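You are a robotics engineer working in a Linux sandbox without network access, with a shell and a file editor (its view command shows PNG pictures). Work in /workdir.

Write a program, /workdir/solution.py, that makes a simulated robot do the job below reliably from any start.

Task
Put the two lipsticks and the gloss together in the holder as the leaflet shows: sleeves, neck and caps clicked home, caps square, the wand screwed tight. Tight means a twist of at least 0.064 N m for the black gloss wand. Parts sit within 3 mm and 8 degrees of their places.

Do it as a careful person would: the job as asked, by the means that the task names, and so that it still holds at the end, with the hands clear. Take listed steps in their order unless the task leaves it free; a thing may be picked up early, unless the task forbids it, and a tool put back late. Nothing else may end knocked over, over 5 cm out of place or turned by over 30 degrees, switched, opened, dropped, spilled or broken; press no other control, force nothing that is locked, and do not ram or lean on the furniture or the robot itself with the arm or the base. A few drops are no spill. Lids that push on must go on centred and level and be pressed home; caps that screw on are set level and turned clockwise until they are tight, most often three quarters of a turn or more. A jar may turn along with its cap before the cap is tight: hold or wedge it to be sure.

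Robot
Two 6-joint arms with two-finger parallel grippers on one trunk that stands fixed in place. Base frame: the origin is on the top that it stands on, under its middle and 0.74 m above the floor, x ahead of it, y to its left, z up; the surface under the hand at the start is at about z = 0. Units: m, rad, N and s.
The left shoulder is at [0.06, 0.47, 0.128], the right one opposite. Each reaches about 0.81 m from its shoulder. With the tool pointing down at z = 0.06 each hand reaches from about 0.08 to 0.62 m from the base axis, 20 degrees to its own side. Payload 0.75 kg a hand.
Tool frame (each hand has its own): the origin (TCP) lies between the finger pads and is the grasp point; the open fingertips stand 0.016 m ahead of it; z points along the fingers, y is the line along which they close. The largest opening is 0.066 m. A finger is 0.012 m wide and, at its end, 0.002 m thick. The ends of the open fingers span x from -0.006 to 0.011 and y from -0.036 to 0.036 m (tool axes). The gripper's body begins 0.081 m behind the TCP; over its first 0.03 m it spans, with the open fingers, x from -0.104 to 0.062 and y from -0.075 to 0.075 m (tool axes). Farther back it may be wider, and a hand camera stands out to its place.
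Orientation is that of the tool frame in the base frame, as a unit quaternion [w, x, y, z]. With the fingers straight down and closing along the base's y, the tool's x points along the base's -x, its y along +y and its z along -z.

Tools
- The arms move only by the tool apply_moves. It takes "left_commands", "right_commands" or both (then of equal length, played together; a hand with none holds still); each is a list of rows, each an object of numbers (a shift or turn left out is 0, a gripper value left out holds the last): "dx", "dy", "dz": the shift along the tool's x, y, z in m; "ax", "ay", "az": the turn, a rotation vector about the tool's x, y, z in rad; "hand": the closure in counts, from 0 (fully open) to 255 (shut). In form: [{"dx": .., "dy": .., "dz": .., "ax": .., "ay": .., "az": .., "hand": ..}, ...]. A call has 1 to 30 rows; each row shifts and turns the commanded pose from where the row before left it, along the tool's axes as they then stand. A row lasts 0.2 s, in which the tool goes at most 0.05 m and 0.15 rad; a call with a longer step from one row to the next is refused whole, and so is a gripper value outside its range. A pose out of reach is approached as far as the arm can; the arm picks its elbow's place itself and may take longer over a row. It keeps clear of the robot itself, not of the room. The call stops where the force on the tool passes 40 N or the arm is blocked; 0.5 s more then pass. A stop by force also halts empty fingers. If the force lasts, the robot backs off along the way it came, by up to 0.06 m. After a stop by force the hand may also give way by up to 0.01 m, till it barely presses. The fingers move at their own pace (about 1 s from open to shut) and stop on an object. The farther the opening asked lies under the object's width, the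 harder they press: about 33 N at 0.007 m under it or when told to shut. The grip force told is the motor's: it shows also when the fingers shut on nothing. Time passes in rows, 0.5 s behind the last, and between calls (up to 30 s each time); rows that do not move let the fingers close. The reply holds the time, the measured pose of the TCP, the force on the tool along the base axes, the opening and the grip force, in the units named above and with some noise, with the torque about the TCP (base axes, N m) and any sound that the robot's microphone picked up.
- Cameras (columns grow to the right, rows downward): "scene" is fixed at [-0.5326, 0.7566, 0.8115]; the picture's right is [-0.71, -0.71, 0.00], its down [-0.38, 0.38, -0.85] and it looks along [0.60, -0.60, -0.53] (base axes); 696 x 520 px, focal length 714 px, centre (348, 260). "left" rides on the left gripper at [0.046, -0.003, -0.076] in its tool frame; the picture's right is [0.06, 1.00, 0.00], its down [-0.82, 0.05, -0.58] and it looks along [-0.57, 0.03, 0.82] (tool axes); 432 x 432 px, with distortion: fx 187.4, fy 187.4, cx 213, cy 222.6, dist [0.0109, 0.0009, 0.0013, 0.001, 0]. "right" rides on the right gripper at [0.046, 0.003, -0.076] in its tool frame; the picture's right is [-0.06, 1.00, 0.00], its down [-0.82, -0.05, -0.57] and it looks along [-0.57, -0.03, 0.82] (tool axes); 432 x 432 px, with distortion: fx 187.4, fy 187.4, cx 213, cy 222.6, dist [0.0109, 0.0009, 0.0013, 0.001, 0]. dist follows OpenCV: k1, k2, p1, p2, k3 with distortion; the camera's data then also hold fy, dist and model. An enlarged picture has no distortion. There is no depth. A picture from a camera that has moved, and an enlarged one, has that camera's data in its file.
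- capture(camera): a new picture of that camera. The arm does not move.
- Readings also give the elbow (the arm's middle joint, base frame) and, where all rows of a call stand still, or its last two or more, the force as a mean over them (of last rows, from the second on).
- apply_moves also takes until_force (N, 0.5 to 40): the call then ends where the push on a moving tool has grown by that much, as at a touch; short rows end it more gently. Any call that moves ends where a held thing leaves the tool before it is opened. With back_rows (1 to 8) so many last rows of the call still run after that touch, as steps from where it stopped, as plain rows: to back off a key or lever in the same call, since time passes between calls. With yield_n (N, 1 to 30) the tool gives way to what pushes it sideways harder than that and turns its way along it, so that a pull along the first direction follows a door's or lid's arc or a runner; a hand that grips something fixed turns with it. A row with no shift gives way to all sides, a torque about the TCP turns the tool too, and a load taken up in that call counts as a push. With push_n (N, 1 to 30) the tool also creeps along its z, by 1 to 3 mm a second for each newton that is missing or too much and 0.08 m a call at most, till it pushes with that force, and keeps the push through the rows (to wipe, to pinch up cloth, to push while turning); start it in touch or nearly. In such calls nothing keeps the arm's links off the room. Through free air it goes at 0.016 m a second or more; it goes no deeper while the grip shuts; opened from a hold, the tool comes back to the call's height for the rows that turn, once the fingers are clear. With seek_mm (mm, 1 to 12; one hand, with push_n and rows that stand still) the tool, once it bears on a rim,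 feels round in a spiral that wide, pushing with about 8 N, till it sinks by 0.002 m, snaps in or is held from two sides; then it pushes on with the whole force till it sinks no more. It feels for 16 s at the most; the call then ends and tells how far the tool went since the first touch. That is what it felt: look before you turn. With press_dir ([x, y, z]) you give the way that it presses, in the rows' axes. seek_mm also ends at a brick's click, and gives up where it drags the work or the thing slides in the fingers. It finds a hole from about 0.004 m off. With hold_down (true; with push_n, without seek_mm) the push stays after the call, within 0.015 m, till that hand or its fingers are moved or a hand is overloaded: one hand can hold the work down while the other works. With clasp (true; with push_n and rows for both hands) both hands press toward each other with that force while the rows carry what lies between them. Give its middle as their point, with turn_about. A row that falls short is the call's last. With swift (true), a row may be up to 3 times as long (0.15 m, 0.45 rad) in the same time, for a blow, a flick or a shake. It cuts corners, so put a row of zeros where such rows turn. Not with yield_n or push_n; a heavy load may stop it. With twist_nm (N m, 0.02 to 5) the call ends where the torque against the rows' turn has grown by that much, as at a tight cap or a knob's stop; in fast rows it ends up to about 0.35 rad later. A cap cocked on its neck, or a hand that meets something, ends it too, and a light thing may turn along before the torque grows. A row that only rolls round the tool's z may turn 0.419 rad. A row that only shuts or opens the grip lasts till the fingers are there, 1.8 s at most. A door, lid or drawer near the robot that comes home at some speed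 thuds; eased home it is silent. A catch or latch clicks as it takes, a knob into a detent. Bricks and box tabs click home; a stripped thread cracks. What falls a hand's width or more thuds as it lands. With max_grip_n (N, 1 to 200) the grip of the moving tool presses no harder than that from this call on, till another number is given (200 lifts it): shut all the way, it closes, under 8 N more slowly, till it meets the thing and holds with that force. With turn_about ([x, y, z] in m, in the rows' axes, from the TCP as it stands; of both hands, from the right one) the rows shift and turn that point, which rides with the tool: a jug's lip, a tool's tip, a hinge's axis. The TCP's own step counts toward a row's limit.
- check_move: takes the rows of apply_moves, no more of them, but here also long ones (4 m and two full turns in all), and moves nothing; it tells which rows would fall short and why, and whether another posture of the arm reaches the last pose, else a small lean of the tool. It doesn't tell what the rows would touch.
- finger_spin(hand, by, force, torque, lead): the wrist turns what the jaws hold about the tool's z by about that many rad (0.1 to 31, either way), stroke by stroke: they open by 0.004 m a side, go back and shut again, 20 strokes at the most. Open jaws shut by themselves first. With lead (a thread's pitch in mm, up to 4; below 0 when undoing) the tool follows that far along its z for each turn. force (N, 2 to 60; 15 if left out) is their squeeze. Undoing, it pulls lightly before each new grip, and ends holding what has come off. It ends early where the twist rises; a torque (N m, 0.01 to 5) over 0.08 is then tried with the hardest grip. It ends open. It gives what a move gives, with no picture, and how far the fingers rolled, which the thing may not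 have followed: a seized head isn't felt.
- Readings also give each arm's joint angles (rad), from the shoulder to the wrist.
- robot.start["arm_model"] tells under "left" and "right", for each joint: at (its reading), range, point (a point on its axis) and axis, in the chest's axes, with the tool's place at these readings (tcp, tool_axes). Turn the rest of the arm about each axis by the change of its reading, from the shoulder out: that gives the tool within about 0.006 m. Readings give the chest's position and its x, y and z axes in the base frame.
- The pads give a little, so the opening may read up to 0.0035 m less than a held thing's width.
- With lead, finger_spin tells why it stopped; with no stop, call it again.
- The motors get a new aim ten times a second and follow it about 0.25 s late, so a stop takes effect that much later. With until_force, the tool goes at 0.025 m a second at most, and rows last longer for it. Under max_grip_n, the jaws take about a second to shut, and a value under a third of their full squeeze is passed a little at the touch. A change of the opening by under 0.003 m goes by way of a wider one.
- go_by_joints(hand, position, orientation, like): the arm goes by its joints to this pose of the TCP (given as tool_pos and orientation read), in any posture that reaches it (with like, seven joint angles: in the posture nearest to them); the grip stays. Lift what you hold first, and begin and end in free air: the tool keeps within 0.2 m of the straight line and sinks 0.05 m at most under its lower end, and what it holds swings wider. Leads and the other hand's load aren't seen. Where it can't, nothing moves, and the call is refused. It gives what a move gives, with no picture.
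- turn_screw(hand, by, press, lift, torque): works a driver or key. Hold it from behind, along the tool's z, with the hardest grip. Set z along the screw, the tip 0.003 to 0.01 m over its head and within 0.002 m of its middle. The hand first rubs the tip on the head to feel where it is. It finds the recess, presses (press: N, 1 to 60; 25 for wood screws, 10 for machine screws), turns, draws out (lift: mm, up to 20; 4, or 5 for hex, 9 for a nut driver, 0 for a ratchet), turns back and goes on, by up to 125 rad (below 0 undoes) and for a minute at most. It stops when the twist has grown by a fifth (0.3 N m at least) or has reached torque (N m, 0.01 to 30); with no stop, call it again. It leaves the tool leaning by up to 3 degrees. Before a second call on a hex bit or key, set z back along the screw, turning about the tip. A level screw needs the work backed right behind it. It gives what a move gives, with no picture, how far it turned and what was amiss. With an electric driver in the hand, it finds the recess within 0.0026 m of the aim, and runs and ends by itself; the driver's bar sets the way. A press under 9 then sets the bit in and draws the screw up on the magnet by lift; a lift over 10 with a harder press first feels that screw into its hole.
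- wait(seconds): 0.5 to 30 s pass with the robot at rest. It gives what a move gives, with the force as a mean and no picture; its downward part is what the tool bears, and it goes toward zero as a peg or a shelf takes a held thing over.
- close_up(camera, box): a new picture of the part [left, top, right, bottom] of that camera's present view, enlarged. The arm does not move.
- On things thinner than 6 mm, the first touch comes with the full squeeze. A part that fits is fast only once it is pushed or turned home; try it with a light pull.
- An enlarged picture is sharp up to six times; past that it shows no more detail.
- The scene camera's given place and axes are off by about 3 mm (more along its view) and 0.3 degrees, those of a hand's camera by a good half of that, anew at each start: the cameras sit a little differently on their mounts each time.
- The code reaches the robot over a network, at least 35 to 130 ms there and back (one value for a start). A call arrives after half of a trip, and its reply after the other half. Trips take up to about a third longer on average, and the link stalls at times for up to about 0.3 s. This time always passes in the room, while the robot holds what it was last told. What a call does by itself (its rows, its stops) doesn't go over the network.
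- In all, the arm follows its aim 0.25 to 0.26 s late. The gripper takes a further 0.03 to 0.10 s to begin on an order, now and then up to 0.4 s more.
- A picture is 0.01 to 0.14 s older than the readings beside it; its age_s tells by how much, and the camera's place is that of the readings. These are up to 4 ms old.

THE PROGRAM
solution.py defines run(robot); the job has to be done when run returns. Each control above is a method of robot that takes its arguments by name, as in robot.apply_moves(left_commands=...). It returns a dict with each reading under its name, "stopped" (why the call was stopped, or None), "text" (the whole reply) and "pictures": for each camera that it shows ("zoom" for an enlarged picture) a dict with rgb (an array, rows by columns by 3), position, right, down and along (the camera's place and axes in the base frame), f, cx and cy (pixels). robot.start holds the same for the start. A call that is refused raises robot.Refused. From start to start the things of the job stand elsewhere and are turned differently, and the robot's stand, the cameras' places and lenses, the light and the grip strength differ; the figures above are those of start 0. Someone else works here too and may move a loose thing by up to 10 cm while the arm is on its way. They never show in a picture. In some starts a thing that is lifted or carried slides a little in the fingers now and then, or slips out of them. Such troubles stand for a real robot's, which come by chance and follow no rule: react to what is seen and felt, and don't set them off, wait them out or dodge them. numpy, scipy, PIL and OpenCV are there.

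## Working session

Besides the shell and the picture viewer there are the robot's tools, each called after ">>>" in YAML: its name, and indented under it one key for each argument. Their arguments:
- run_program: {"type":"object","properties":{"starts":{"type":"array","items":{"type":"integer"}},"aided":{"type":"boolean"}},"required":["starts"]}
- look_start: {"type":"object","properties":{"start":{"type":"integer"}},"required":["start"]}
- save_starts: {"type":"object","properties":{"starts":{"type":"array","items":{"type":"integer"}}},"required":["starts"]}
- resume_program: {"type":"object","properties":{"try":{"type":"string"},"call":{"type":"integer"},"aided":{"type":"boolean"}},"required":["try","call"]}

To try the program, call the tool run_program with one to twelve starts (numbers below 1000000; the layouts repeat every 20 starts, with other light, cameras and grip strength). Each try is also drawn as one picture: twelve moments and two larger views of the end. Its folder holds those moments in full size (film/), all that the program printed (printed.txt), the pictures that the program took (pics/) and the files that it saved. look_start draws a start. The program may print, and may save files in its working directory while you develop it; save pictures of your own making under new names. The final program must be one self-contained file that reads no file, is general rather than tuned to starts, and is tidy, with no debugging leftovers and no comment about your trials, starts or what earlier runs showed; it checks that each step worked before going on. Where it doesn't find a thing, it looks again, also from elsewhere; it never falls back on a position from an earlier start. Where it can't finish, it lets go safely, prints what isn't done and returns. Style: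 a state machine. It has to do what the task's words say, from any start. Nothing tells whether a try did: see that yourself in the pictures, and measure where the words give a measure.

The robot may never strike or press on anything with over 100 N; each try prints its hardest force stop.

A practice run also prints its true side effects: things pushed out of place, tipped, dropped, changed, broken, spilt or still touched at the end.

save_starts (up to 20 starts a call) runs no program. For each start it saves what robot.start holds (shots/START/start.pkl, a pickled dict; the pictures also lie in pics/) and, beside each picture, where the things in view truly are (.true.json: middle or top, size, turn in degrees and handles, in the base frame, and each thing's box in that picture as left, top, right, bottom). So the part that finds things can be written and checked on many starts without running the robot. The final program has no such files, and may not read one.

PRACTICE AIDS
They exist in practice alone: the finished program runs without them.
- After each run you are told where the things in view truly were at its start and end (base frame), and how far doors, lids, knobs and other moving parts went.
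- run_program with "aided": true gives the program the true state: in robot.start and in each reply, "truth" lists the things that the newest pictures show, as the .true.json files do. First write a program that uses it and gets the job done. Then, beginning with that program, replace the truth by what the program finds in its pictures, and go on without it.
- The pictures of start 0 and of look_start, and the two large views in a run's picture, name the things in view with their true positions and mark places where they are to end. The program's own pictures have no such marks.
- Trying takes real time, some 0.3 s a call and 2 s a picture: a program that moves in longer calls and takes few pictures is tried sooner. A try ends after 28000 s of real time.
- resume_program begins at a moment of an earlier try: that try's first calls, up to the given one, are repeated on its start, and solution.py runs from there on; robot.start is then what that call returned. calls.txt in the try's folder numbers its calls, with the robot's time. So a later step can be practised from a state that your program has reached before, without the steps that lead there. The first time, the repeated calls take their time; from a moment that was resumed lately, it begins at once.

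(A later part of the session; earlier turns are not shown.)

```bash
cd /workdir && cat src/a_geometry.py src/b_shapes.py src/b_solids.py
```

```text
"""Puts the two lipsticks and the gloss together in their holder.

The hands' cameras calibrate both arms against the work board and find the parts by fitting
models of them to edges and colours. A state machine then takes the parts in the leaflet's order:
it looks, plans a grasp, picks, stands a part up or passes it on where needed, inserts it and
checks the result.
"""
import copy
import itertools
import re
from collections import Counter
from dataclasses import dataclass, field
from functools import cached_property

import cv2
import numpy as np
from scipy import ndimage
from scipy.spatial.transform import Rotation

MM = 1e-3
DEG = np.pi / 180
UP = np.array([0.0, 0.0, 1.0])


# ---------------------------------------------------------------------------- poses

def unit(v):
    return v / np.maximum(np.linalg.norm(v, axis=-1, keepdims=True), 1e-12)


def turn(vector):
    """The rotation matrix of a rotation vector."""
    return cv2.Rodrigues(np.asarray(vector, float))[0]


def turn_vector(R):
    return Rotation.from_matrix(R).as_rotvec()


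def about_axis(angle, first, second):
    R = np.tile(np.eye(3), np.shape(angle) + (1, 1))
    R[..., first, first] = R[..., second, second] = np.cos(angle)
    R[..., second, first] = np.sin(angle)
    R[..., first, second] = -R[..., second, first]
    return R


def about_z(angle):
    return about_axis(angle, 0, 1)


def about_y(angle):
    return about_axis(angle, 2, 0)


def pose(position=(0, 0, 0), R=np.eye(3)):
    """A pose, or a stack of them."""
    T = np.tile(np.eye(4), np.broadcast_shapes(np.shape(position)[:-1], R.shape[:-2]) + (1, 1))
    T[..., :3, 3], T[..., :3, :3] = position, R
    return T


def inverse(T):
    return np.linalg.inv(T)


def carry(T, points):
    return np.asarray(points) @ T[:3, :3].T + T[:3, 3]


def carry_each(poses, points):
    """The points under each of a stack of poses."""
    return points @ poses[:, :3, :3].transpose(0, 2, 1) + poses[:, None, :3, 3]


def nudged(T, step):
    """The pose shifted and turned along its own axes by six numbers."""
    return T @ pose(step[:3], turn(step[3:6]))


def shifted(T, shift):
    return pose(T[:3, 3] + shift, T[:3, :3])


def between(A, B, share):
    swing = turn_vector(A[:3, :3].T @ B[:3, :3])
    return pose(A[:3, 3] + share * (B[:3, 3] - A[:3, 3]), A[:3, :3] @ turn(share * swing))


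def flat_pose(x, y, yaw):
    return pose((x, y, 0), about_z(yaw))


def distance(A, B):
    return np.linalg.norm(A[:3, 3] - B[:3, 3])


def angle_between(a, b):
    return np.arccos(np.clip(a @ b, -1, 1))


def wrapped(angle, period=2 * np.pi):
    return (angle + period / 2) % period - period / 2


def tool_axes(heading, tilt=0.0):
    """Fingers down, the camera looking along the heading; a tilt swings the fingers that way."""
    return about_z(heading) @ about_y(np.pi - tilt)


# ---------------------------------------------------------------------------- arm geometry

UPPER_ARM, FOREARM, HAND_LENGTH, ELBOW_CRANK = 0.3059, 0.3, 0.1998, 0.196
JOINT_LOW = np.array([-2.0, -1.6, 0.5, -2.4, 0.3, -2.9])
JOINT_HIGH = np.array([2.6, 1.15, 2.9, 2.4, 2.12, 2.9])


class Linkage:
    """Waist, shoulder, elbow, forearm roll, wrist pitch and wrist roll of one arm."""

    def __init__(self, shoulder):
        self.shoulder = np.asarray(shoulder)
        self.sense = -np.sign(shoulder[1])

    def links(self, q):
        """The elbow, the wrist, the forearm's axes and the tool's axes, for joint angles or a stack of them."""
        q = np.moveaxis(q, -1, 0)
        waist = about_z(self.sense * q[0])
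        forearm = waist @ about_y(q[1] + q[2])
        elbow = self.shoulder + UPPER_ARM * (waist @ about_y(q[1] + ELBOW_CRANK))[..., 2]
        tool = forearm @ about_z(self.sense * q[3]) @ about_y(q[4]) @ about_z(self.sense * q[5])
        return elbow, elbow + FOREARM * forearm[..., 2], forearm, tool

    def tool(self, q):
        _, wrist, _, axes = self.links(q)
        return pose(wrist + HAND_LENGTH * axes[..., 2], axes)

    def joints(self, T):
        """The joint angles for a tool pose or a stack of them; out of reach, those of the stretched arm."""
        x, y, z = np.moveaxis(T[..., :3, 3] - HAND_LENGTH * T[..., :3, 2] - self.shoulder, -1, 0)
        span, azimuth, lean = np.sqrt(x * x + y * y + z * z), np.arctan2(y, x), np.arctan2(np.hypot(x, y), z)
        excess = UPPER_ARM ** 2 - FOREARM ** 2
        upper = lean - np.arccos(np.clip((span ** 2 + excess) / (2 * UPPER_ARM * span), -1, 1)) - ELBOW_CRANK
        fore = lean + np.arccos(np.clip((span ** 2 - excess) / (2 * FOREARM * span), -1, 1))
        M = about_y(-fore) @ about_z(-azimuth) @ T[..., :3, :3]
        return np.stack([self.sense * azimuth, upper, fore - upper,
                         self.sense * np.arctan2(M[..., 1, 2], M[..., 0, 2]), np.arccos(np.clip(M[..., 2, 2], -1, 1)),
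                         self.sense * np.arctan2(M[..., 2, 1], -M[..., 2, 0])], -1)

    def torques(self, q, point, force):
        """The joint torques that a force at a point of the hand makes."""
        elbow, wrist, forearm, tool = self.links(q)
        pitch_axis = (forearm @ about_z(self.sense * q[3]))[:, 1]
        axes = np.array([self.sense * UP, forearm[:, 1], forearm[:, 1],
                         self.sense * forearm[:, 2], pitch_axis, self.sense * tool[:, 2]])
        origins = np.array([self.shoulder, self.shoulder, elbow, wrist, wrist, wrist])
        return (np.cross(point - origins, force) * axes).sum(1)

    def weight(self, q):
        """The joint torques of the arm's own weight."""
        elbow, wrist, forearm, tool = self.links(q)
        outward = np.cross(forearm[:, 1], UP)
        load = self.torques(q, wrist + tool @ (-0.01, 0, 0.075), -8.8 * UP)
        load[1:3] += 1.0 * forearm[:, 2] @ outward
        load[1] += 11.6 * (elbow - self.shoulder) @ outward
        return load


# ---------------------------------------------------------------------------- shapes

GREEN_INSIDE, GREEN_OUTSIDE, PAPER_INSIDE = (-1, 1, 0), (1, -1, 0), (-0.6, 0, 1)
BRIGHT_INSIDE, DARK_INSIDE, RED_INSIDE = (0.3, 0.1, 0.2), (-0.2, -0.2, -0.2), (1, -0.5, -0.5)


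def rectangle_edges(x, y, z, size_x, size_y, step, corner, contrast):
    """Rows of point, tangent and contrast round a level rectangle; lengths in mm."""
    rows = []
    for nx, ny in ((1, 0), (0, 1), (-1, 0), (0, -1)):
        half = (size_y if nx else size_x) / 2 - corner
        for s in np.linspace(-half, half, max(2, int(2 * half / step) + 1)):
            point = (x + nx * size_x / 2 - ny * s, y + ny * size_y / 2 + nx * s, z)
            rows.append([*np.multiply(point, MM), -ny, nx, 0, *contrast])
    return rows


def circle_edges(x, y, z, radius, contrast):
    return [[(x + radius * np.cos(a)) * MM, (y + radius * np.sin(a)) * MM, z * MM,
             -np.sin(a), np.cos(a), 0, *contrast] for a in np.arange(12) * np.pi / 6]


class Drawing:
    """Fixed edges with a known change of colour across them; the first rows are the bold ones."""

    def __init__(self, bold, fine=()):
        self.rows = np.array([*bold, *fine], float)
        self.bold = len(bold)

    def edges(self, eye, coarse):
        rows = self.rows[:self.bold] if coarse else self.rows
        return rows[:, :3], rows[:, 3:6], rows[:, 6:]


def block(x, y, top, size_x, size_y):
    """A box that stands on the table, as its pose and half sizes; lengths in mm."""
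    return pose(np.array([x, y, top / 2]) * MM), np.array([size_x, size_y, top]) * MM / 2


BOX_CORNERS = np.array(list(itertools.product((-1, 1), repeat=3)))
BOARD_TOP, HOLDER_TOP = 8 * MM, 30 * MM
BOARD_SLAB = block(0, 0, 8, 240, 540)
BOARD_BLOCKS = [block(0, 182, 24, 34, 116), block(-75, -182, 24, 34, 116), block(5, -152, 24, 30, 30),
                block(80, -215, 70, 28, 28)]
BOARD = Drawing(
    rectangle_edges(0, 0, 7.2, 240, 539.8, 10, 15, GREEN_INSIDE)
    + rectangle_edges(0, 182, 24, 34.1, 116, 6, 4, BRIGHT_INSIDE)
    + rectangle_edges(-75, -182, 24, 34.1, 116, 6, 4, BRIGHT_INSIDE)
    + rectangle_edges(5, -152, 24, 30.1, 30.1, 6, 4, BRIGHT_INSIDE),
    [row for x, y, radius in ((0, 153, 8.45), (0, 211, 8.45), (-75, -153, 6.6), (-75, -211, 6.6), (5, -152, 6.6))
     for row in circle_edges(x, y, 24, radius, DARK_INSIDE)])

HOLDER_ON_BOARD = np.array([-10 * MM, 0, 0])
HOLDER_BLOCK = block(0, 0, 30, 70, 184)
HOLDER_LABELS = pose(np.array([-25, 0, 30]) * MM), np.array([7, 83, 0]) * MM
POCKET_PITCH = 58
HOLDER = Drawing(
    rectangle_edges(0, 0, 30, 70, 184.2, 4, 4, GREEN_OUTSIDE),
    [row for k, mouth in ((1, 24.1), (0, 24.1), (-1, 21.3))
     for row in rectangle_edges(0, k * POCKET_PITCH, 30, mouth, mouth, 5, 4, DARK_INSIDE)
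     + rectangle_edges(-25, k * POCKET_PITCH, 30, 13.2, 47.4, 3, 2, RED_INSIDE)])

LEAFLET_WIDTH, LEAFLET_HEIGHT, LEAFLET_LEAN = 420 * MM, 265 * MM, 0.51
LEAFLET_SLOPE = np.array([LEAFLET_LEAN, 0, 1])
LEAFLET = Drawing(
    [[2 * MM, y, 2 * MM, 0, -1, 0, *PAPER_INSIDE] for y in np.linspace(-0.2, 0.2, 41)]
    + [[*(z * LEAFLET_SLOPE + (0, side * LEAFLET_WIDTH / 2, 0)), *(-side * unit(LEAFLET_SLOPE)), *PAPER_INSIDE]
       for z in np.linspace(0.006, 0.06, 10) for side in (1, -1)])

FINGER_TIP = np.array([3.6, 0, 16]) * MM
FULL_OPENING = 66 * MM


def finger_section(back, opening):
    """The corners of the +y finger's section, that many mm behind its tip: outer, then inner."""
    near, far = 8.5 + 0.2 * back, -1.3 - 0.36 * back
    inner, outer = 0.1 * back, min(2.25 + 0.44 * back, 25)
    corners = np.array([[near, outer], [far, outer], [far, inner], [near, inner]])
    return np.c_[corners, np.full(4, 16 - back)] * MM + (0, opening / 2, 0)


def finger_drawing(opening):
    """The fingertips' outline as the hand's own camera sees it."""
    tip, root = finger_section(0, opening), finger_section(24, opening)
    rows = []
    for start, end, count in ((root[0], tip[0], 10), (tip[3], tip[2], 5), (tip[2], root[2], 10)):
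        for share in np.linspace(0.15, 0.85, count):
            point, tangent = start + share * (end - start), unit(end - start)
            rows.append([*point, *tangent, *DARK_INSIDE])
            rows.append([*point * (1, -1, 1), *tangent * (-1, 1, -1), *DARK_INSIDE])
    return Drawing(rows)


class Solid:
    """A part's shape: sections (bottom, top, width) along z from its foot, in mm, square or round.

    bores are the widths and heights of its openings, slant is the slope of a cut top,
    ridges are the heights of a thread's turns, and lying are the tilts at which it rests on its side.
    """

    def __init__(self, sections, square=False, bores=(), slant=0.0, ridges=(), lying=(90,)):
        self.sections = np.array(sections, float) * MM
        self.square, self.slant, self.rests = square, slant, np.array([0, 180, *lying]) * DEG
        self.length, self.width = self.sections[:, 1].max(), self.sections[:, 2].max()
        rows = [[*(self.sections[-1, 2] / 2 * out + z * MM * UP), *np.cross(UP, out), *out, *out, 3 * MM, 0.5]
                for z in ridges for out in compass(12)]
        self.texture, flanks = len(rows), []
        for bottom, top, width in self.sections:
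            rows += (self.box_rows if square else self.rim_rows)(bottom, top, width / 2)
            heights, step = spaced(bottom, top - slant * width / 2, 5 * MM)
            flanks += [(z, width / 2, side, step) for z in heights for side in (1, -1) if not square]
        for width, z in np.reshape(bores, (-1, 2)) * MM:
            radius, facing = width / 2, UP if z > 0 else -UP
            rows += [[*(radius * out + z * UP), *np.cross(UP, out), *facing, *facing, radius * np.pi / 6, 2.2]
                     for out in compass(12)]
        self.rows, self.flanks = np.array(rows), np.array(flanks).reshape(-1, 4)
        self.skin, self.hull = self.surface(4 * MM), self.surface(12 * MM)
        self.core = np.array([0.3 * width * out + z * UP for bottom, top, width in self.sections if width > 8 * MM
                              for z in spaced(bottom, top - slant * width / 2, 12 * MM)[0] for out in compass(4)])
        self.middle = (self.core[0, 2] + self.core[-1, 2]) / 2 * UP

    @staticmethod
    def box_rows(bottom, top, half):
        """Rows of point, tangent, both faces' normals, length and weight as an inner edge."""
        rows = []
        for out in compass(4):
            along = np.cross(UP, out)
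            places, step = spaced(-half + MM, half - MM, 5 * MM)
            rows += [[*((half - EDGE_ROUNDING) * out + s * along + (z - EDGE_ROUNDING * facing) * UP), *along, *out,
                      *(facing * UP), step, 0.4] for s in places for z, facing in ((bottom, -1), (top, 1))]
            heights, step = spaced(bottom + MM, top - MM, 6 * MM)
            rows += [[*((half - EDGE_ROUNDING) * (out + along) + z * UP), *UP, *out, *along, step, 0.3] for z in heights]
        return rows

    def rim_rows(self, bottom, top, radius):
        rows = []
        for out in compass(12):
            along = np.cross(UP, out)
            rows.append([*(radius * out + bottom * UP), *along, *out, *-UP, radius * np.pi / 6, 0.5])
            rows.append([*(radius * out + (top + self.slant * radius * (out[0] - 1)) * UP),
                         *unit(along + self.slant * along[0] * UP), *out, *unit(UP - (self.slant, 0, 0)),
                         radius * np.pi / 6, 0.5])
        return rows

    def above(self, height):
        """The same solid, showing only above that height on its axis."""
        upper = copy.copy(self)
        upper.rows, upper.core = self.rows[self.rows[:, 2] > height], self.core[self.core[:, 2] > height]
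        upper.flanks = self.flanks[self.flanks[:, 0] > height]
        return upper

    def outline(self, eyes):
        """For eyes in the part's frame: the edges' points, tangents and seen lengths, and which are outline."""
        count = len(eyes)
        sight = unit(eyes[:, None] - self.rows[:, :3])
        first, second = (sight * self.rows[:, 6:9]).sum(2), (sight * self.rows[:, 9:12]).sum(2)
        inner = np.minimum(first, second) > 0
        weights = np.clip(8 * np.maximum(first, second), 0, 1) * np.where(inner, self.rows[:, 13], 1)
        weights *= self.rows[:, 12] * np.sqrt(1.0001 - (sight * self.rows[:, 3:6]).sum(2) ** 2)
        points, tangents = (np.broadcast_to(self.rows[:, k:k + 3], sight.shape) for k in (0, 3))
        if not self.square:
            z, radius, side, step = self.flanks.T
            reach = np.maximum(np.hypot(eyes[:, :1], eyes[:, 1:2]), radius)
            bearing = np.arctan2(eyes[:, 1:2], eyes[:, :1]) + side * np.arccos(radius / reach)
            flank = np.stack([radius * np.cos(bearing), radius * np.sin(bearing), np.tile(z, (count, 1))], 2)
            points = np.concatenate([points, flank], 1)
            tangents = np.concatenate([tangents, np.broadcast_to(UP, flank.shape)], 1)
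            weights = np.c_[weights, step * (reach - radius) / np.hypot(reach, eyes[:, 2:] - z)]
            inner = np.c_[inner, np.zeros(flank.shape[:2], bool)]
        if len(self.sections) > 1:
            ray = eyes[:, None] - points
            for bottom, top, width in self.sections:
                for level in (bottom, top):
                    share = (level - points[..., 2:]) / (ray[..., 2:] + 1e-9)
                    across = np.linalg.norm((points + share * ray)[..., :2], axis=2)
                    weights *= (share[..., 0] < 1e-4) | (across > width / 2 - 0.4 * MM)
        return points, tangents, weights, ~inner

    def edges(self, eye, coarse):
        points, tangents, weights, outer = (a[0] for a in self.outline(eye[None]))
        seen = (weights > 0.7 * MM) & (outer | (not coarse))
        seen[:self.texture] = False
        return points[seen], tangents[seen], None

    def surface(self, step):
        """Points all over the surface, about that far apart."""
        points = []
        for bottom, top, width in self.sections:
            ring = compass(8 * int(np.pi * width / step / 8 + 1)) * width / 2
            if self.square:
                ring *= width / 2 / np.abs(ring).max(1, keepdims=True)
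            tops = top + self.slant * (ring[:, :1] - width / 2)
            points += [ring + (bottom + share * (tops - bottom)) * UP
                       for share in np.linspace(0, 1, int((top - bottom) / step) + 2)]
            points += [ring[::2] / 2 + z * UP for z in (bottom, top - self.slant * width / 2)]
        return np.vstack(points)

    def clearance(self, points):
        """How far points in the part's frame lie outside it."""
        side = np.abs(points[..., :2]).max(-1) if self.square else np.linalg.norm(points[..., :2], axis=-1)
        gaps = []
        for bottom, top, width in self.sections:
            a, b = side - width / 2, np.abs(points[..., 2] - (bottom + top) / 2) - (top - bottom) / 2
            gaps.append(np.hypot(np.maximum(a, 0), np.maximum(b, 0)) + np.minimum(np.maximum(a, b), 0))
        return np.min(gaps, 0)


def spaced(low, high, step):
    """The middles of equal pieces of a range, and their length."""
    count = max(2, round((high - low) / step))
    return low + (np.arange(count) + 0.5) * (high - low) / count, (high - low) / count


def compass(count):
    angles = np.arange(count) * 2 * np.pi / count
    return np.stack([np.cos(angles), np.sin(angles), np.zeros(count)], 1)


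EDGE_ROUNDING = 0.2 * MM
CASE = Solid([(0, 24, 22)], square=True, bores=[(16.4, 24)])
TUBE = Solid([(0, 66, 19)], square=True, bores=[(12.9, 66)])
SLEEVE = Solid([(0, 48, 15.7)], bores=[(13.5, 48)])
BULLET = Solid([(0, 36, 11.8)], slant=0.62)
CAP = Solid([(0, 51, 22)], square=True, bores=[(17.5, 0)])
NECK = Solid([(0, 8, 12), (8, 12, 18), (12, 22, 12.4)], bores=[(7, 0), (9.9, 22)], ridges=(15, 17.5, 20),
             lying=(70, 90, 105))
WAND = Solid([(0, 10, 5), (10, 54, 3.4), (54, 88, 19)], lying=(83, 90))
```

```bash
cd /workdir && cat src/c_vision.py src/d_calibration.py; cat dev/trace.py dev/dumps.py dev/thaw.py dev/mkthaw.py dev/ex24.py
```

```text
# ---------------------------------------------------------------------------- pictures

HUES = {  # lines through log(red / green), log(green / blue), once the board's green is at BOARD_HUE
    "ground": [(-0.2, 0.1), (0.12, 0.24), (0.19, 0.37)],
    "plain": [(0.0, 0.02), (0.04, 0.08)],
    "petal": [(0.22, 0.03), (0.42, 0.0), (0.62, -0.1)],
    "garnet": [(0.72, 0.02), (0.9, -0.13), (1.8, -0.45)],
    "coral": [(0.42, 0.32), (0.62, 0.5), (0.95, 1.0)],
    "gold": [(0.0, 0.55), (0.3, 0.65), (0.42, 1.4)],
}
BOARD_HUE = np.array(HUES["ground"][0])
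HUE_ORIGIN, HUE_STEP = -0.6, 0.02


def hue_tables():
    """For each named colour, how likely it is over a grid of hues."""
    grid = HUE_ORIGIN + HUE_STEP * np.stack(np.meshgrid(np.arange(120), np.arange(120)), -1)
    nearness = {}
    for name, line in HUES.items():
        points = np.vstack([np.linspace(a, b, 25) for a, b in itertools.pairwise(line)])
        gap = np.linalg.norm(grid[:, :, None] - points, axis=3).min(2)
        nearness[name] = (0.04 ** 2 + gap ** 2) ** -2
    return {name: (value / sum(nearness.values())).astype(np.float32) for name, value in nearness.items()}


HUE_TABLES = hue_tables()


class View:
    """A picture without distortion, with the pose of its camera."""

    def __init__(self, picture):
        self.focal = picture["f"]
        self.centre = np.array([picture["cx"], picture["cy"]]) - 0.5
        self.rgb = picture["rgb"]
        if picture.get("dist") is not None:
            lens = np.array([[self.focal, 0, self.centre[0]], [0, picture["fy"], self.centre[1]], [0, 0, 1]])
            ideal = np.diag([self.focal, self.focal, 1.0])
            ideal[:2, 2] = self.centre
            self.rgb = cv2.undistort(self.rgb, lens, np.asarray(picture["dist"]), None, ideal)
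        u, _, vt = np.linalg.svd(np.stack([picture["right"], picture["down"], picture["along"]], 1))
        self.pose = pose(picture["position"], u @ vt)
        self.size = np.array(self.rgb.shape[1::-1])
        self.image = cv2.GaussianBlur(self.rgb.astype(np.float32) / 128, (0, 0), 0.6)
        self.hidden = np.zeros(self.rgb.shape[:2], np.uint8)
        self.cast = np.zeros(2)
        self.tints = {}

    def tint(self, colour):
        """How likely each pixel has a named colour."""
        if colour == "black" and colour not in self.tints:
            self.tints[colour] = self.tint("plain") * np.clip(3 - 4 * self.image.mean(2), 0, 1)
        if colour not in self.tints:
            self.tints[colour] = sample(HUE_TABLES[colour], (hues_of(self.image) - self.cast - HUE_ORIGIN) / HUE_STEP)
        return self.tints[colour]

    @cached_property
    def grain(self):
        return grain_of(self.image, 1.4)

    def from_frame(self, T):
        """The same view, with its pose told in the frame that has the pose T."""
        view = copy.copy(self)
        view.pose = inverse(T) @ self.pose
        return view

    def pixels(self, points):
        """Where points in the camera's frame show."""
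        return self.centre + self.focal * points[..., :2] / np.maximum(points[..., 2:], 1e-3)

    def project(self, points):
        return self.pixels(carry(inverse(self.pose), points))

    def ray(self, pixel):
        return self.pose[:3, :3] @ np.append((pixel - self.centre) / self.focal, 1)

    def on_level(self, pixel, height):
        ray = self.ray(pixel)
        return self.pose[:3, 3] + ray * (height - self.pose[2, 3]) / min(ray[2], -1e-3)

    def shows(self, pixels, border=2):
        inside = ((pixels >= border) & (pixels < self.size - 1 - border)).all(-1)
        return inside & (sample(self.hidden, pixels, cv2.INTER_NEAREST) == 0)

    def cover(self, mask, corners):
        """Marks the pixels of a convex body."""
        seen = carry(inverse(self.pose), corners)
        seen = seen[seen[:, 2] > 0.02]
        if len(seen) > 2:
            cv2.fillConvexPoly(mask, cv2.convexHull(np.clip(self.pixels(seen), -8000, 8000).astype(np.int32)), 1)

    def hide(self, bodies, margin):
        """Marks the pixels of convex bodies as hidden, and widens all that is hidden by so many pixels."""
        for corners in bodies:
            self.cover(self.hidden, corners)
        self.hidden = cv2.dilate(self.hidden, cv2.getStructuringElement(cv2.MORPH_ELLIPSE, (2 * margin + 1,) * 2))

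    def hide_fingers(self, camera_in_tool, opening, margin, bodies=()):
        """Marks the pixels of the hand's own fingers, and of other bodies, as hidden."""
        self.hidden[:] = 0
        to_camera = inverse(camera_in_tool)
        finger = np.vstack([finger_section(back, opening) for back in (0, 30, 52, 66)])
        root = np.array([[x, opening / 2 / MM + y, z] for x, z in ((33, -42), (33, -60), (-25, -70))
                         for y in (6, 60)]) * MM
        for points, mirror in itertools.product((finger, root), (1, -1)):
            seen = carry(to_camera, points * (1, mirror, 1))
            corners = np.clip(self.pixels(seen), -8000, 8000).astype(np.int32)
            cv2.fillConvexPoly(self.hidden, cv2.convexHull(corners), 1)
        self.hide(bodies, int(margin * self.focal / 0.1 + 1.5))


def hues_of(image):
    return -np.diff(np.log(image + 0.04), axis=-1)


def grain_of(image, blur):
    """The edges' strength, up to 1, as a vector at twice the angle of their normal."""
    image = np.sqrt(cv2.GaussianBlur(image, (0, 0), 0.5) + 0.03)
    x, y = cv2.Sobel(image, -1, 1, 0) / 8, cv2.Sobel(image, -1, 0, 1) / 8
    strength = (x * x + y * y).sum(2, keepdims=True) + 0.012 ** 2
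    return cv2.GaussianBlur(np.stack([(x * x - y * y).sum(2), 2 * (x * y).sum(2)], 2) / strength, (0, 0), blur)


def sample(image, pixels, method=cv2.INTER_LINEAR):
    """The image's values at an array of pixels."""
    flat = np.asarray(pixels, np.float32).reshape(-1, 2)
    grid = np.resize(flat, (len(flat) // 1024 + 1, 1024, 2)) if len(flat) else np.zeros((1, 1, 2), np.float32)
    values = cv2.remap(image, grid, None, method, borderMode=cv2.BORDER_REPLICATE)
    return values.reshape(-1, *image.shape[2:])[:len(flat)].reshape(np.shape(pixels)[:-1] + image.shape[2:])


class Match:
    """The edges of a shape, each tied to the best edge in the picture within reach pixels."""

    def __init__(self, view, shape, T, reach, masked=True):
        self.view = view
        points, tangents, contrast = shape.edges(inverse(T)[:3, 3], reach > 8)
        seen = carry(T, points)
        pixels = view.pixels(seen)
        inside = (seen[:, 2] > 0.03) & ((pixels > 3) & (pixels < view.size - 4)).all(1)
        if masked:
            inside &= view.shows(pixels)
        points, tangents, pixels = points[inside], tangents[inside], pixels[inside]
        along = unit(view.pixels(carry(T, points + MM * tangents)) - pixels)
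        normals = np.stack([-along[:, 1], along[:, 0]], 1)
        steps = np.arange(-reach - 1, reach + 1.1, 0.5)
        line = pixels[:, None] + steps[:, None] * normals[:, None]
        profile = sum(sample(view.image, line + k * along[:, None], cv2.INTER_CUBIC) for k in (-1, 0, 1)) / 3
        change = profile[:, :-4] - profile[:, 4:]
        strength = np.linalg.norm(change, axis=2) if contrast is None else (change * contrast[inside, None]).sum(2)
        peaks = (strength[:, 1:-1] >= strength[:, :-2]) & (strength[:, 1:-1] > strength[:, 2:])
        if masked:
            peaks &= view.shows(line[:, 3:-3])
        merit = peaks * strength[:, 1:-1] * np.exp(-0.5 * (steps[3:-3] / (0.8 * reach)) ** 2)
        best = merit.argmax(1) + 1
        before, peak, after = (strength[np.arange(len(best)), best + k] for k in (-1, 0, 1))
        offset = steps[best + 2] + 0.25 * (before - after) / np.minimum(before - 2 * peak + after, -1e-6)
        found = (merit.max(1) > 0.02) & (peak > 0.04)
        self.expected = len(points)
        self.points, self.normals = points[found], normals[found]
        self.targets = (pixels + offset[:, None] * normals)[found]

    def misses(self, T):
        return ((self.targets - self.view.pixels(carry(T, self.points))) * self.normals).sum(1)

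    def agreement(self, T):
        """The share of the expected edges that lie where the pose puts them."""
        return (np.abs(self.misses(T)) < 1.2).sum() / max(self.expected, 20)


def adjust(match, place, x, prior, reaches, noise=1.0):
    """Fits the numbers x so that the poses place(x) put the matched edges where they show.

    match(poses, reach) ties the edges to the picture; prior is the mean and information of x.
    Returns x, its information and each match's agreement.
    """
    mean, known = prior
    for reach in reaches:
        matches = match(place(x), reach)

        def misses(y):
            return np.concatenate([m.misses(T) for m, T in zip(matches, place(y))])

        miss = misses(x)
        slopes = np.stack([miss - misses(x + 1e-5 * e) for e in np.eye(len(x))], 1) / 1e-5
        step = np.zeros(len(x))
        for scale in (0.6, 0.35, 0.25, 0.25):
            weights = (1 + ((miss - slopes @ step) / (scale * reach)) ** 2) ** -2 / (noise * reach / 3) ** 2
            information = known + slopes.T @ (slopes * weights[:, None])
            step = np.linalg.solve(information, slopes.T @ (weights * miss) + known @ (mean - x))
        x = x + step
    return x, information, [m.agreement(T) for m, T in zip(matches, place(x))]


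def about_zero(*doubts):
    """A prior for adjust: numbers near zero, each with its doubt."""
    return np.zeros(len(doubts)), np.diag(np.array(doubts) ** -2.0)


def greenness(view):
    """1 on the board's green, -1 on other colours and 0 where it is too dark or hidden to tell."""
    red, green, blue = np.moveaxis(np.log(view.image + 0.05), 2, 0)
    lit = (view.image.max(2) > 0.42) & (view.hidden == 0)
    return (np.clip((green - red - 0.07) / 0.04, -1, 1) * lit).astype(np.float32)


def find_board(views):
    """The x, y and yaw at which the board best covers the green in the views."""
    cell = 4 * MM
    grid = np.stack(np.meshgrid(np.arange(-0.1, 0.75, cell), np.arange(-0.6, 0.6, cell), [BOARD_TOP],
                                indexing="ij"), -1)[:, :, 0]
    evidence = np.zeros(grid.shape[:2], np.float32)
    for view in views:
        pixels = view.project(grid)
        evidence += sample(greenness(view), pixels) * view.shows(pixels)
    span = np.arange(-75, 76) * cell
    local = np.stack(np.meshgrid(span[30:-30], span, [0], indexing="ij"), -1)[:, :, 0]
    best = (-np.inf,)
    for yaw in np.arange(-20, 21, 2) * DEG:
        turned = np.abs(local @ about_z(yaw))[..., :2]
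        on_board = (turned < BOARD_SLAB[1][:2]).all(-1) & (turned > HOLDER_BLOCK[1][:2]).any(-1)
        scores = cv2.matchTemplate(evidence, on_board.astype(np.float32), cv2.TM_CCORR)
        _, score, _, (column, row) = cv2.minMaxLoc(scores)
        best = max(best, (score, *grid[row + 45, column + 75, :2], yaw))
    return np.array(best[1:])


# ---------------------------------------------------------------------------- calibration

ARM_DOUBT = np.r_[np.array([1.2, 0.6, 0.8, 2.2, 1.5, 2.2]) * DEG,  # joint offsets
                  np.array([0.08, 0.3, 0.8, 0.8]) * DEG,  # bending per N m, shoulder to wrist
                  [1.6 * MM] * 3, [0.2 * DEG] * 3]  # the camera's seat
VIEW_DOUBT = np.r_[[0.35 * MM] * 3, [0.07 * DEG] * 3]
USUAL_LOAD = np.array([6.0, 3.6, 0, 0])
BOARD_SAMPLES = np.array(list(itertools.product(np.linspace(-0.11, 0.11, 8), np.linspace(-0.26, 0.26, 18), [BOARD_TOP])))


class Calibration:
    """A running estimate of the board's and the holder's places and of both arms' errors."""

    BOARD, HOLDER = np.arange(3), np.arange(3, 6)
    ARMS = {"left": np.arange(6, 22), "right": np.arange(22, 38)}

    def __init__(self):
        self.x = np.zeros(38)
        self.covariance = np.diag(np.r_[np.ones(6), ARM_DOUBT, ARM_DOUBT] ** 2)
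        self.greens = {name: [] for name in self.ARMS}

    @property
    def board(self):
        return flat_pose(*self.x[self.BOARD])

    @property
    def holder(self):
        return flat_pose(*self.x[self.HOLDER])

    def errors(self, arm):
        return self.x[self.ARMS[arm.name]]

    def place_board(self, place):
        """Starts anew from a rough place of the board, with the holder on it."""
        self.x[self.BOARD] = place
        self.x[self.HOLDER] = *carry(self.board, HOLDER_ON_BOARD)[:2], place[2]
        self.covariance[:6] = self.covariance[:, :6] = 0
        self.loosen(10 * MM)

    def loosen(self, shift):
        """Allows for a move of the board by about that much."""
        doubt = np.diag([shift, shift, shift / 0.25]) ** 2
        self.covariance[:6, :6] += np.kron([[1, 1], [1, 1.001]], doubt)

    @staticmethod
    def true_tool(arm, q, errors):
        bending = np.r_[0, errors[6:10] * (arm.linkage.weight(q)[1:5] - USUAL_LOAD), 0]
        return arm.linkage.tool(q + errors[:6] + bending)

    def update(self, arm, view, q, bodies):
        """Learns from a picture taken at the joint readings q and sets the view's pose.

        Returns how well the board's and the holder's edges agree with the picture.
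        """
        used = np.r_[self.BOARD, self.HOLDER, self.ARMS[arm.name]]
        mean = np.r_[self.x[used], np.zeros(6)]
        doubt = self.covariance[np.ix_(used, used)]
        known = np.diag(np.r_[np.zeros(len(used)), VIEW_DOUBT ** -2])
        known[:-6, :-6] = np.linalg.inv(doubt)
        shapes = (BOARD, HOLDER, finger_drawing(arm.opening))

        def camera(x):
            return nudged(self.true_tool(arm, q, x[6:22]) @ nudged(arm.mount, x[16:22]), x[22:])

        def place(x):
            seen = inverse(camera(x))
            return seen @ flat_pose(*x[:3]), seen @ flat_pose(*x[3:6]), inverse(nudged(arm.mount, x[16:22]))

        def match(poses, reach):
            return [Match(view, BOARD, poses[0], reach), Match(view, HOLDER, poses[1], reach),
                    Match(view, shapes[2], poses[2], min(reach, 8), masked=False)]

        def middle(x):
            return view.pixels(carry(place(x)[1], HOLDER_TOP * UP))

        slopes = np.stack([middle(mean + 1e-5 * e) - middle(mean) for e in np.eye(len(mean))], 1) / 1e-5
        spread = np.sqrt(np.trace(slopes @ np.linalg.solve(known, slopes.T)))
        reaches = [r for r in (30, 24, 18, 14, 10) if r < 3 * spread] + [7, 5, 4, 3, 3]
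        view.pose = camera(mean)
        view.hide_fingers(nudged(arm.mount, mean[16:22]), arm.opening, 2.5 * MM, bodies)
        x, information, agreement = adjust(match, place, mean, (mean, known), reaches)
        view.pose = camera(x)
        gain = self.covariance[:, used] @ known[:-6, :-6]
        self.x = self.x + gain @ (x - mean)[:-6]
        self.covariance -= gain @ (doubt - np.linalg.inv(information)[:-6, :-6]) @ gain.T
        view.hide_fingers(nudged(arm.mount, x[16:22]), arm.opening, 0.5 * MM)
        self.balance(view, self.greens[arm.name])
        return agreement

    def balance(self, view, greens):
        """Sets a view's colour cast from the board's green in that camera's pictures so far."""
        pixels = view.project(carry(self.board, BOARD_SAMPLES))
        pixels = pixels[view.shows(pixels) & (sample(greenness(view), pixels) > 0)]
        greens.extend(hues_of(sample(view.image, pixels)))
        if greens:
            view.cast = np.median(greens, 0) - BOARD_HUE


# ---- dev harness
import pickle, time, traceback, sys
np.set_printoptions(precision=1, suppress=True, linewidth=220)
CALL_LIMIT, TIME_LIMIT = 800, 1300
class Abort(Exception): pass
class Tap:
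    def __init__(s, robot):
        s.robot, s.start, s.Refused, s.calls, s.truth, s.fresh = robot, robot.start, robot.Refused, [], {}, set()
        s.note(robot.start); s.t = 0
    def note(s, r):
        if r.get("truth"):
            s.fresh = {t["name"] for t in r["truth"]}
            for t in r["truth"]: s.truth[t["name"]] = t
    def __getattr__(s, name):
        def call(**kw):
            if len(s.calls) > CALL_LIMIT or s.t > TIME_LIMIT: raise Abort()
            try: r = getattr(s.robot, name)(**kw)
            except s.Refused as e:
                s.calls.append((name, kw, str(e))); log("   REFUSED", name, e); raise
            s.note(r); s.t = r.get("time_s", s.t)
            s.calls.append((name, kw, dict(r, pictures={k: dict(p, rgb=None) for k, p in (r.get("pictures") or {}).items()})))
            if r.get("stopped") or r.get("heard"): log("   #%d" % len(s.calls), name, "stopped:", r.get("stopped"), "heard:", r.get("heard"))
            return r
        return call
LOGF = []
def log(*a):
    if not LOGF: LOGF.append(open("trace.txt", "w"))
    print(*a, file=LOGF[0], flush=True)
def truth_of(job, part):
    tap = job.robot
    ts = [t for n, t in tap.truth.items() if all(w in n for w in part.name.split())]
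    b = tap.truth.get("green work board")
    if not ts or not b: return None
    M = job.calibration.board @ inverse(flat_pose(*b["centre"][:2], (b["yaw"] + 90) * DEG))
    return dict(ts[0], centre=carry(M, ts[0]["centre"]), fresh=ts[0]["name"] in tap.fresh)
def versus(job, part, T):
    if T is None: s = "NONE"
    else:
        c = carry(T, part.solid.length / 2 * UP); s = f"{c / MM} tilt {np.arccos(np.clip(T[2, 2], -1, 1)) / DEG:.0f}"
    t = truth_of(job, part)
    if t:
        s += f" | true tilt {t['tilt']}" + ("" if t["fresh"] else " (old)")
        if T is None: s += f" at {t['centre'] / MM}"
        else:
            d = (c - t["centre"]) / MM; s += f" err {d}" + (" <<<" if np.linalg.norm(d) > 2.5 and t["fresh"] else "")
            if part.solid.square and t["tilt"] < 10: s += f" yaw err {wrapped(np.arctan2(T[1, 0], T[0, 0]) - t['yaw'] * DEG, np.pi / 2) / DEG:.0f} true {wrapped(t['yaw'], 90)}"
    return s
def descr(m):
    if m is None or m.arm is None: return "NO MOVE"
    R = m.tool[:3, :3]; hd = np.arctan2(-R[0, 1], R[1, 1]); tilt = np.arcsin(np.clip(R[:, 2] @ about_z(hd)[:, 0], -1, 1))
    return f"{m.arm.name} c{m.cost:.1f} pad {carry(m.tool, PAD) / MM} hd {hd / DEG:.0f} tilt {tilt / DEG:.0f} roll {np.arcsin(R[2, 1]) / DEG:.0f} op {m.opening / MM:.0f}"
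def hdiff(a, b): return f"d{(a[:3, 3] - b[:3, 3]) / MM} r{turn_vector(a[:3, :3] @ b[:3, :3].T) / DEG}"
JOB = []
def wrap_state(name):
    f = getattr(Job, name)
    def g(job):
        part = job.todo[0] if job.todo else None; t0 = time.process_time(); old = job.hold
        log(f"[{len(job.robot.calls)} t{job.robot.t:.0f}] {name} {part.name if part else ''}")
        nxt = f(job)
        if name == "survey":
            for p in job.todo: log("    ", p.name, versus(job, p, p.pose), "score %.2f margin %.0f" % (getattr(p, "score", 0), getattr(p, "margin", 0)), "rival" * (p.rival is not None), "socket" * (p.socket is not None))
            log("     leaflet", (inverse(job.calibration.board) @ job.scene.leaflet)[:3, 3] / MM, "board", job.calibration.x[:6] * 1000, "cpu %.0f" % (time.process_time() - t0))
        if name == "choose" and nxt == job.approach: log("     pick", descr(job.move))
        if name == "inspect": log("    ", versus(job, part, part.pose), "margin %.0f" % part.margin)
        if name == "grasp": log("     width %.1f" % (job.arm.opening / MM))
        if name == "bring" and job.hold is not None:
            kept, slid, scores, lengths = part.holds
            log("     to", descr(job.move), "| kept", hdiff(kept, old), "slid", hdiff(slid, old), scores, lengths)
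            log("     held", versus(job, part, job.arm.tool @ job.hold))
        return nxt
    g.__name__ = name
    setattr(Job, name, g)
for _n in "orient survey choose inspect approach grasp bring set_down insert check screw advance withdraw recover finish".split():
    if hasattr(Job, _n): wrap_state(_n)
DUMPS = []
def pack(v): return dict(png=cv2.imencode(".png", v.rgb)[1], focal=v.focal, centre=v.centre, pose=v.pose.copy(), cast=v.cast, hidden=cv2.imencode(".png", v.hidden)[1], agreement=getattr(v, "agreement", None))
def dump(kind, part, views, **more):
    job = JOB[0]
    DUMPS.append(dict(kind=kind, call=len(job.robot.calls), name=part.name, views=[pack(v) for v in views], truth=truth_of(job, part), x=job.calibration.x.copy(), arm=job.arm.name, opening=job.arm.opening,
                      others={p.name: p.pose for p in job.scene.others(part)}, state=sys._getframe(2).f_code.co_name, **more))
_refind = refind
def refind(scene, part, views):
    dump("refind", part, views, pose=part.pose, socket=part.socket)
    before = part.middle; ok = _refind(scene, part, views)
    log("     refind", ok, "score %.2f" % part.score, "shift", (part.middle - before) / MM, versus(JOB[0], part, part.pose), "agree", *[np.round(np.array(v.agreement) * 100).astype(int) for v in views])
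    return ok
_seen_hold = seen_hold
def seen_hold(part, hold, tool, views):
    dump("hold", part, views, hold=hold, tool=tool)
    return _seen_hold(part, hold, tool, views)
_feel = Arm.feel_for_hole
def feel(arm):
    job = JOB[0]; t = job.robot.t; _feel(arm)
    log("     seek %.0f s" % (job.robot.t - t), (arm.tool @ job.hold - job.move.tool @ job.hold)[:3, 3] / MM, [l for l in arm.reply["text"].split("\n") if not l.startswith(("left_", "right_", "chest", "time_s", "stopped")) and ":" in l and "truth" not in l][:4])
Arm.feel_for_hole = feel
_follow = Arm.follow
def follow(arm, path, learn=True):
    _follow(arm, path, learn)
    caller = sys._getframe(1)
    if caller.f_code.co_name == "lower":
        job = JOB[0]; goal = caller.f_locals["goal"]
        log("         level %.1f" % (caller.f_locals["level"] / MM), (arm.tool @ job.hold - goal @ job.hold)[:3, 3] / MM, arm.reply[arm.name + "_ft_force"])
    elif caller.f_code.co_name in ("settle", "move", "travel"):
        goal = caller.f_locals["goal"]
        log("       ", caller.f_code.co_name, len(path), (carry(arm.tool, PAD) - carry(goal, PAD)) / MM, turn_vector(arm.tool[:3, :3] @ goal[:3, :3].T) / DEG)
Arm.follow = follow
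_press = Arm.press
def press(arm, point, force):
    _press(arm, point, force); job = JOB[0]
    log("         press", (arm.tool @ job.hold - job.move.tool @ job.hold)[:3, 3] / MM, arm.reply[arm.name + "_ft_force"])
Arm.press = press
_spin = Arm.spin
def spin(arm, *a):
    r = _spin(arm, *a); log("     spin", r, "q6 %.1f" % arm.q[5], [l for l in arm.reply["text"].split("\n") if l.startswith(("strokes", "heard"))])
    return r
Arm.spin = spin
def run(robot):
    tap = Tap(robot); job = Job(tap); JOB.append(job)
    try: job.run()
    except Abort:
        log("ABORT"); print("abort")
    except Exception:
        log(traceback.format_exc()); print(traceback.format_exc()[-700:])
    for p in job.scene.parts:
        t = truth_of(job, p)
        if t: log("END", p.name, (t["centre"] - carry(job.scene.seat(p), p.solid.length / 2 * UP)) / MM, t["tilt"], t["yaw"])
    log("calls", len(tap.calls), "cpu", time.process_time())
    pickle.dump(DUMPS, open("dumps.pkl", "wb"))
    if type(robot).__name__ != "Replay": pickle.dump(dict(start=robot.start, calls=tap.calls), open("calls.pkl", "wb"))
from lib import *
def unpack(d):
    P=d['pose']; v=View(dict(rgb=cv2.imdecode(d['png'],1),f=d['focal'],cx=d['centre'][0]+.5,cy=d['centre'][1]+.5,position=P[:3,3],right=P[:3,0],down=P[:3,1],along=P[:3,2]))
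    v.cast=d['cast']; v.hidden=cv2.imdecode(d['hidden'],0); v.agreement=d['agreement']; return v
def dumps(run): return pickle.load(open(f'/workdir/runs/{run}/dumps.pkl','rb'))
def part_named(n): return [p for p in leaflet_parts() if p.name==n][0]
def scene_of(d):
    cal=Calibration(); cal.x=d['x']; sc=Scene(cal,leaflet_parts()); sc.leaflet=cal.board@flat_pose(0.2,0,0)
    for p in sc.parts: p.pose=d['others'].get(p.name)
    return sc,[p for p in sc.parts if p.name==d['name']][0]

import base64, zlib
def thaw(robot):
    B = pickle.loads(zlib.decompress(base64.b64decode(BLOB)))
    tap = Tap(robot); tap.start = B["start"]; job = Job(tap); JOB.append(job); cal = job.calibration
    d = B["dump"]; cal.x = d["x"]; cal.covariance = np.diag(np.r_[[1e-4, 1e-4, 3e-4] * 2, ARM_DOUBT * 0.1, ARM_DOUBT * 0.1] ** 2)
    for arm in job.arms:
        arm.read(dict(B["last"], stopped=None)); arm.aim = arm.q - arm.rest_band(arm.q)[0]; arm.sounds.clear()
    job.arm = job.arms[d["arm"] == "left"]
    job.scene.leaflet = cal.board @ flat_pose(0.2, 0, 0)
    for p in job.scene.parts: p.put(job.scene.seat(p), job.scene.seat(p))
    job.todo = job.scene.parts[-1:]; Arm.press = _press
    tap.truth["green work board"] = dict(centre=cal.board[:3, 3], yaw=cal.x[2] / DEG - 90)
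    return job
def brief(job):
    out = []
    for n in ("gloss wand", "wiper neck", "gloss tube"):
        p = [p for p in job.scene.parts if p.name == n][0]; t = truth_of(job, p)
        if t: out.append(f"{n[-4:]} {(t['centre'] - carry(job.scene.seat(p), p.solid.length / 2 * UP)) / MM} t{t['tilt']} y{t['yaw']}")
    return " ".join(out)
def peek(job):
    job.watch(job.part.hull); return brief(job)
def done(job):
    pickle.dump(dict(start=job.robot.start, calls=job.robot.calls), open("calls.pkl", "wb"))
"""mkthaw.py RUN CALL: writes dev/blob.py, from which thaw(robot) rebuilds the job as it was at that call"""
import sys,pickle,zlib,base64,os,numpy as np
run,call=sys.argv[1],int(sys.argv[2])
D=pickle.load(open(f'/workdir/runs/{run}/calls.pkl','rb'))
st=dict(D['start']); st.pop('truth',None); st['pictures']={k:dict(p,rgb=np.zeros((432,432,3),np.uint8)) for k,p in st['pictures'].items()}
last=[r for n,k,r in D['calls'][:call] if isinstance(r,dict) and 'left_tool_pos' in r][-1]
last={k:v for k,v in last.items() if k not in('pictures','text','truth')}
B=dict(start=st,last=last)
if os.path.exists(f'/workdir/runs/{run}/snaps.pkl'):
    B['snap']=[s for s in pickle.load(open(f'/workdir/runs/{run}/snaps.pkl','rb')) if s['call']==call][-1]; print(B['snap']['state'])
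else:
    B['dump']={k:v for k,v in [d for d in pickle.load(open(f'/workdir/runs/{run}/dumps.pkl','rb')) if d['call']<=call][-1].items() if k!='views'}
open('/workdir/dev/blob.py','w').write('\nBLOB = %r\n'%base64.b64encode(zlib.compress(pickle.dumps(B))).decode())

def run(robot):
    job = thaw(robot)
    try: body(job)
    except Exception: print(traceback.format_exc()[-700:])
    done(job)
def body(job):
    part = job.part; move = screwing_grasp(job.scene, job.arms, part); arm = move.arm; job.use(arm, move.opening); job.move = move
    def roll(steps, hand=None, **kw):
        rows = ([] if hand is None else [{"hand": hand}]) + [{"az": a} for a in steps]
        arm.aim = arm.aim + (0, 0, 0, 0, 0, arm.linkage.sense * sum(steps)); arm.send(rows, **kw)
        return (arm.aim[5] - arm.reply[arm.name + "_joint angles"][6]) * arm.linkage.sense
    def say(tag, lag):
        T = move.tool; s = peek(job); w, n = (job.robot.truth[k]["yaw"] for k in ("black gloss wand", "white wiper neck"))
        print(tag, "lag %.3f" % (lag * 10.4), "Tz", arm.reply[arm.name + "_ft_torque"][2], (arm.tool[:3, 3] - T[:3, 3]) / MM, "w %.1f" % (arm.opening / MM), arm.sounds, "diff", (w - n) % 360, s[:30], s[-28:])
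    job.travel(move.hover); refind(job.scene, part, [job.look(part.hull), job.watch(part.hull)])
    R = move.tool[:3, :3]; move.tool = pose(carry(part.socket, (part.solid.length - 12 * MM) * UP) - R @ (0.5 * MM, 0, 16 * MM), R)
    job.reach_down(move); arm.settle(move.tool, 0.5 * MM, PAD); arm.rest()
    OPEN = int(255 * (1 - 27 / 66)); F = [0.35] * 4 + [0.07, 0.03]; Bk = [-0.375] * 4
    q0 = arm.q[5]
    def stroke(step, twist):
        before, aim = arm.q.copy(), arm.aim.copy(); n = int(round(1.2 / step)); stop = ""
        try: roll([step] * n, 255, max_grip_n=15, **({"twist_nm": twist} if twist else {}))
        except Stopped as e: stop = re.search(r"row \d+", str(e))[0]
        peek(job); w, nk = (job.robot.truth[k]["yaw"] for k in ("black gloss wand", "white wiper neck"))
        print("step %.1f twist %.3f" % (step, twist), stop, "rolled %.2f" % (arm.q[5] - before[5]), "diff %d neck %d" % ((w - nk) % 360, nk), (arm.tool[:3, 3] - move.tool[:3, 3]) / MM, arm.sounds)
        arm.set_opening(0.027)
        if stop: arm.send(arm.rows_to(aim))
        else: roll([-0.4] * 3)
    for step, twist in [(0.3, 0.064), (0.3, 0.08), (0.2, 0.064), (0.2, 0.08), (0.4, 0.08), (0.1, 0.064)] + [(0.3, 0)] * 7: stroke(step, twist)
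    for step in (0.1, 0.2, 0.3):
        for twist in (0.064, 0.08, 0.1, 0.13): stroke(step, twist)
    stroke(0.3, 0)
    arm.rest(); arm.set_opening(move.opening); arm.move(move.hover)
```

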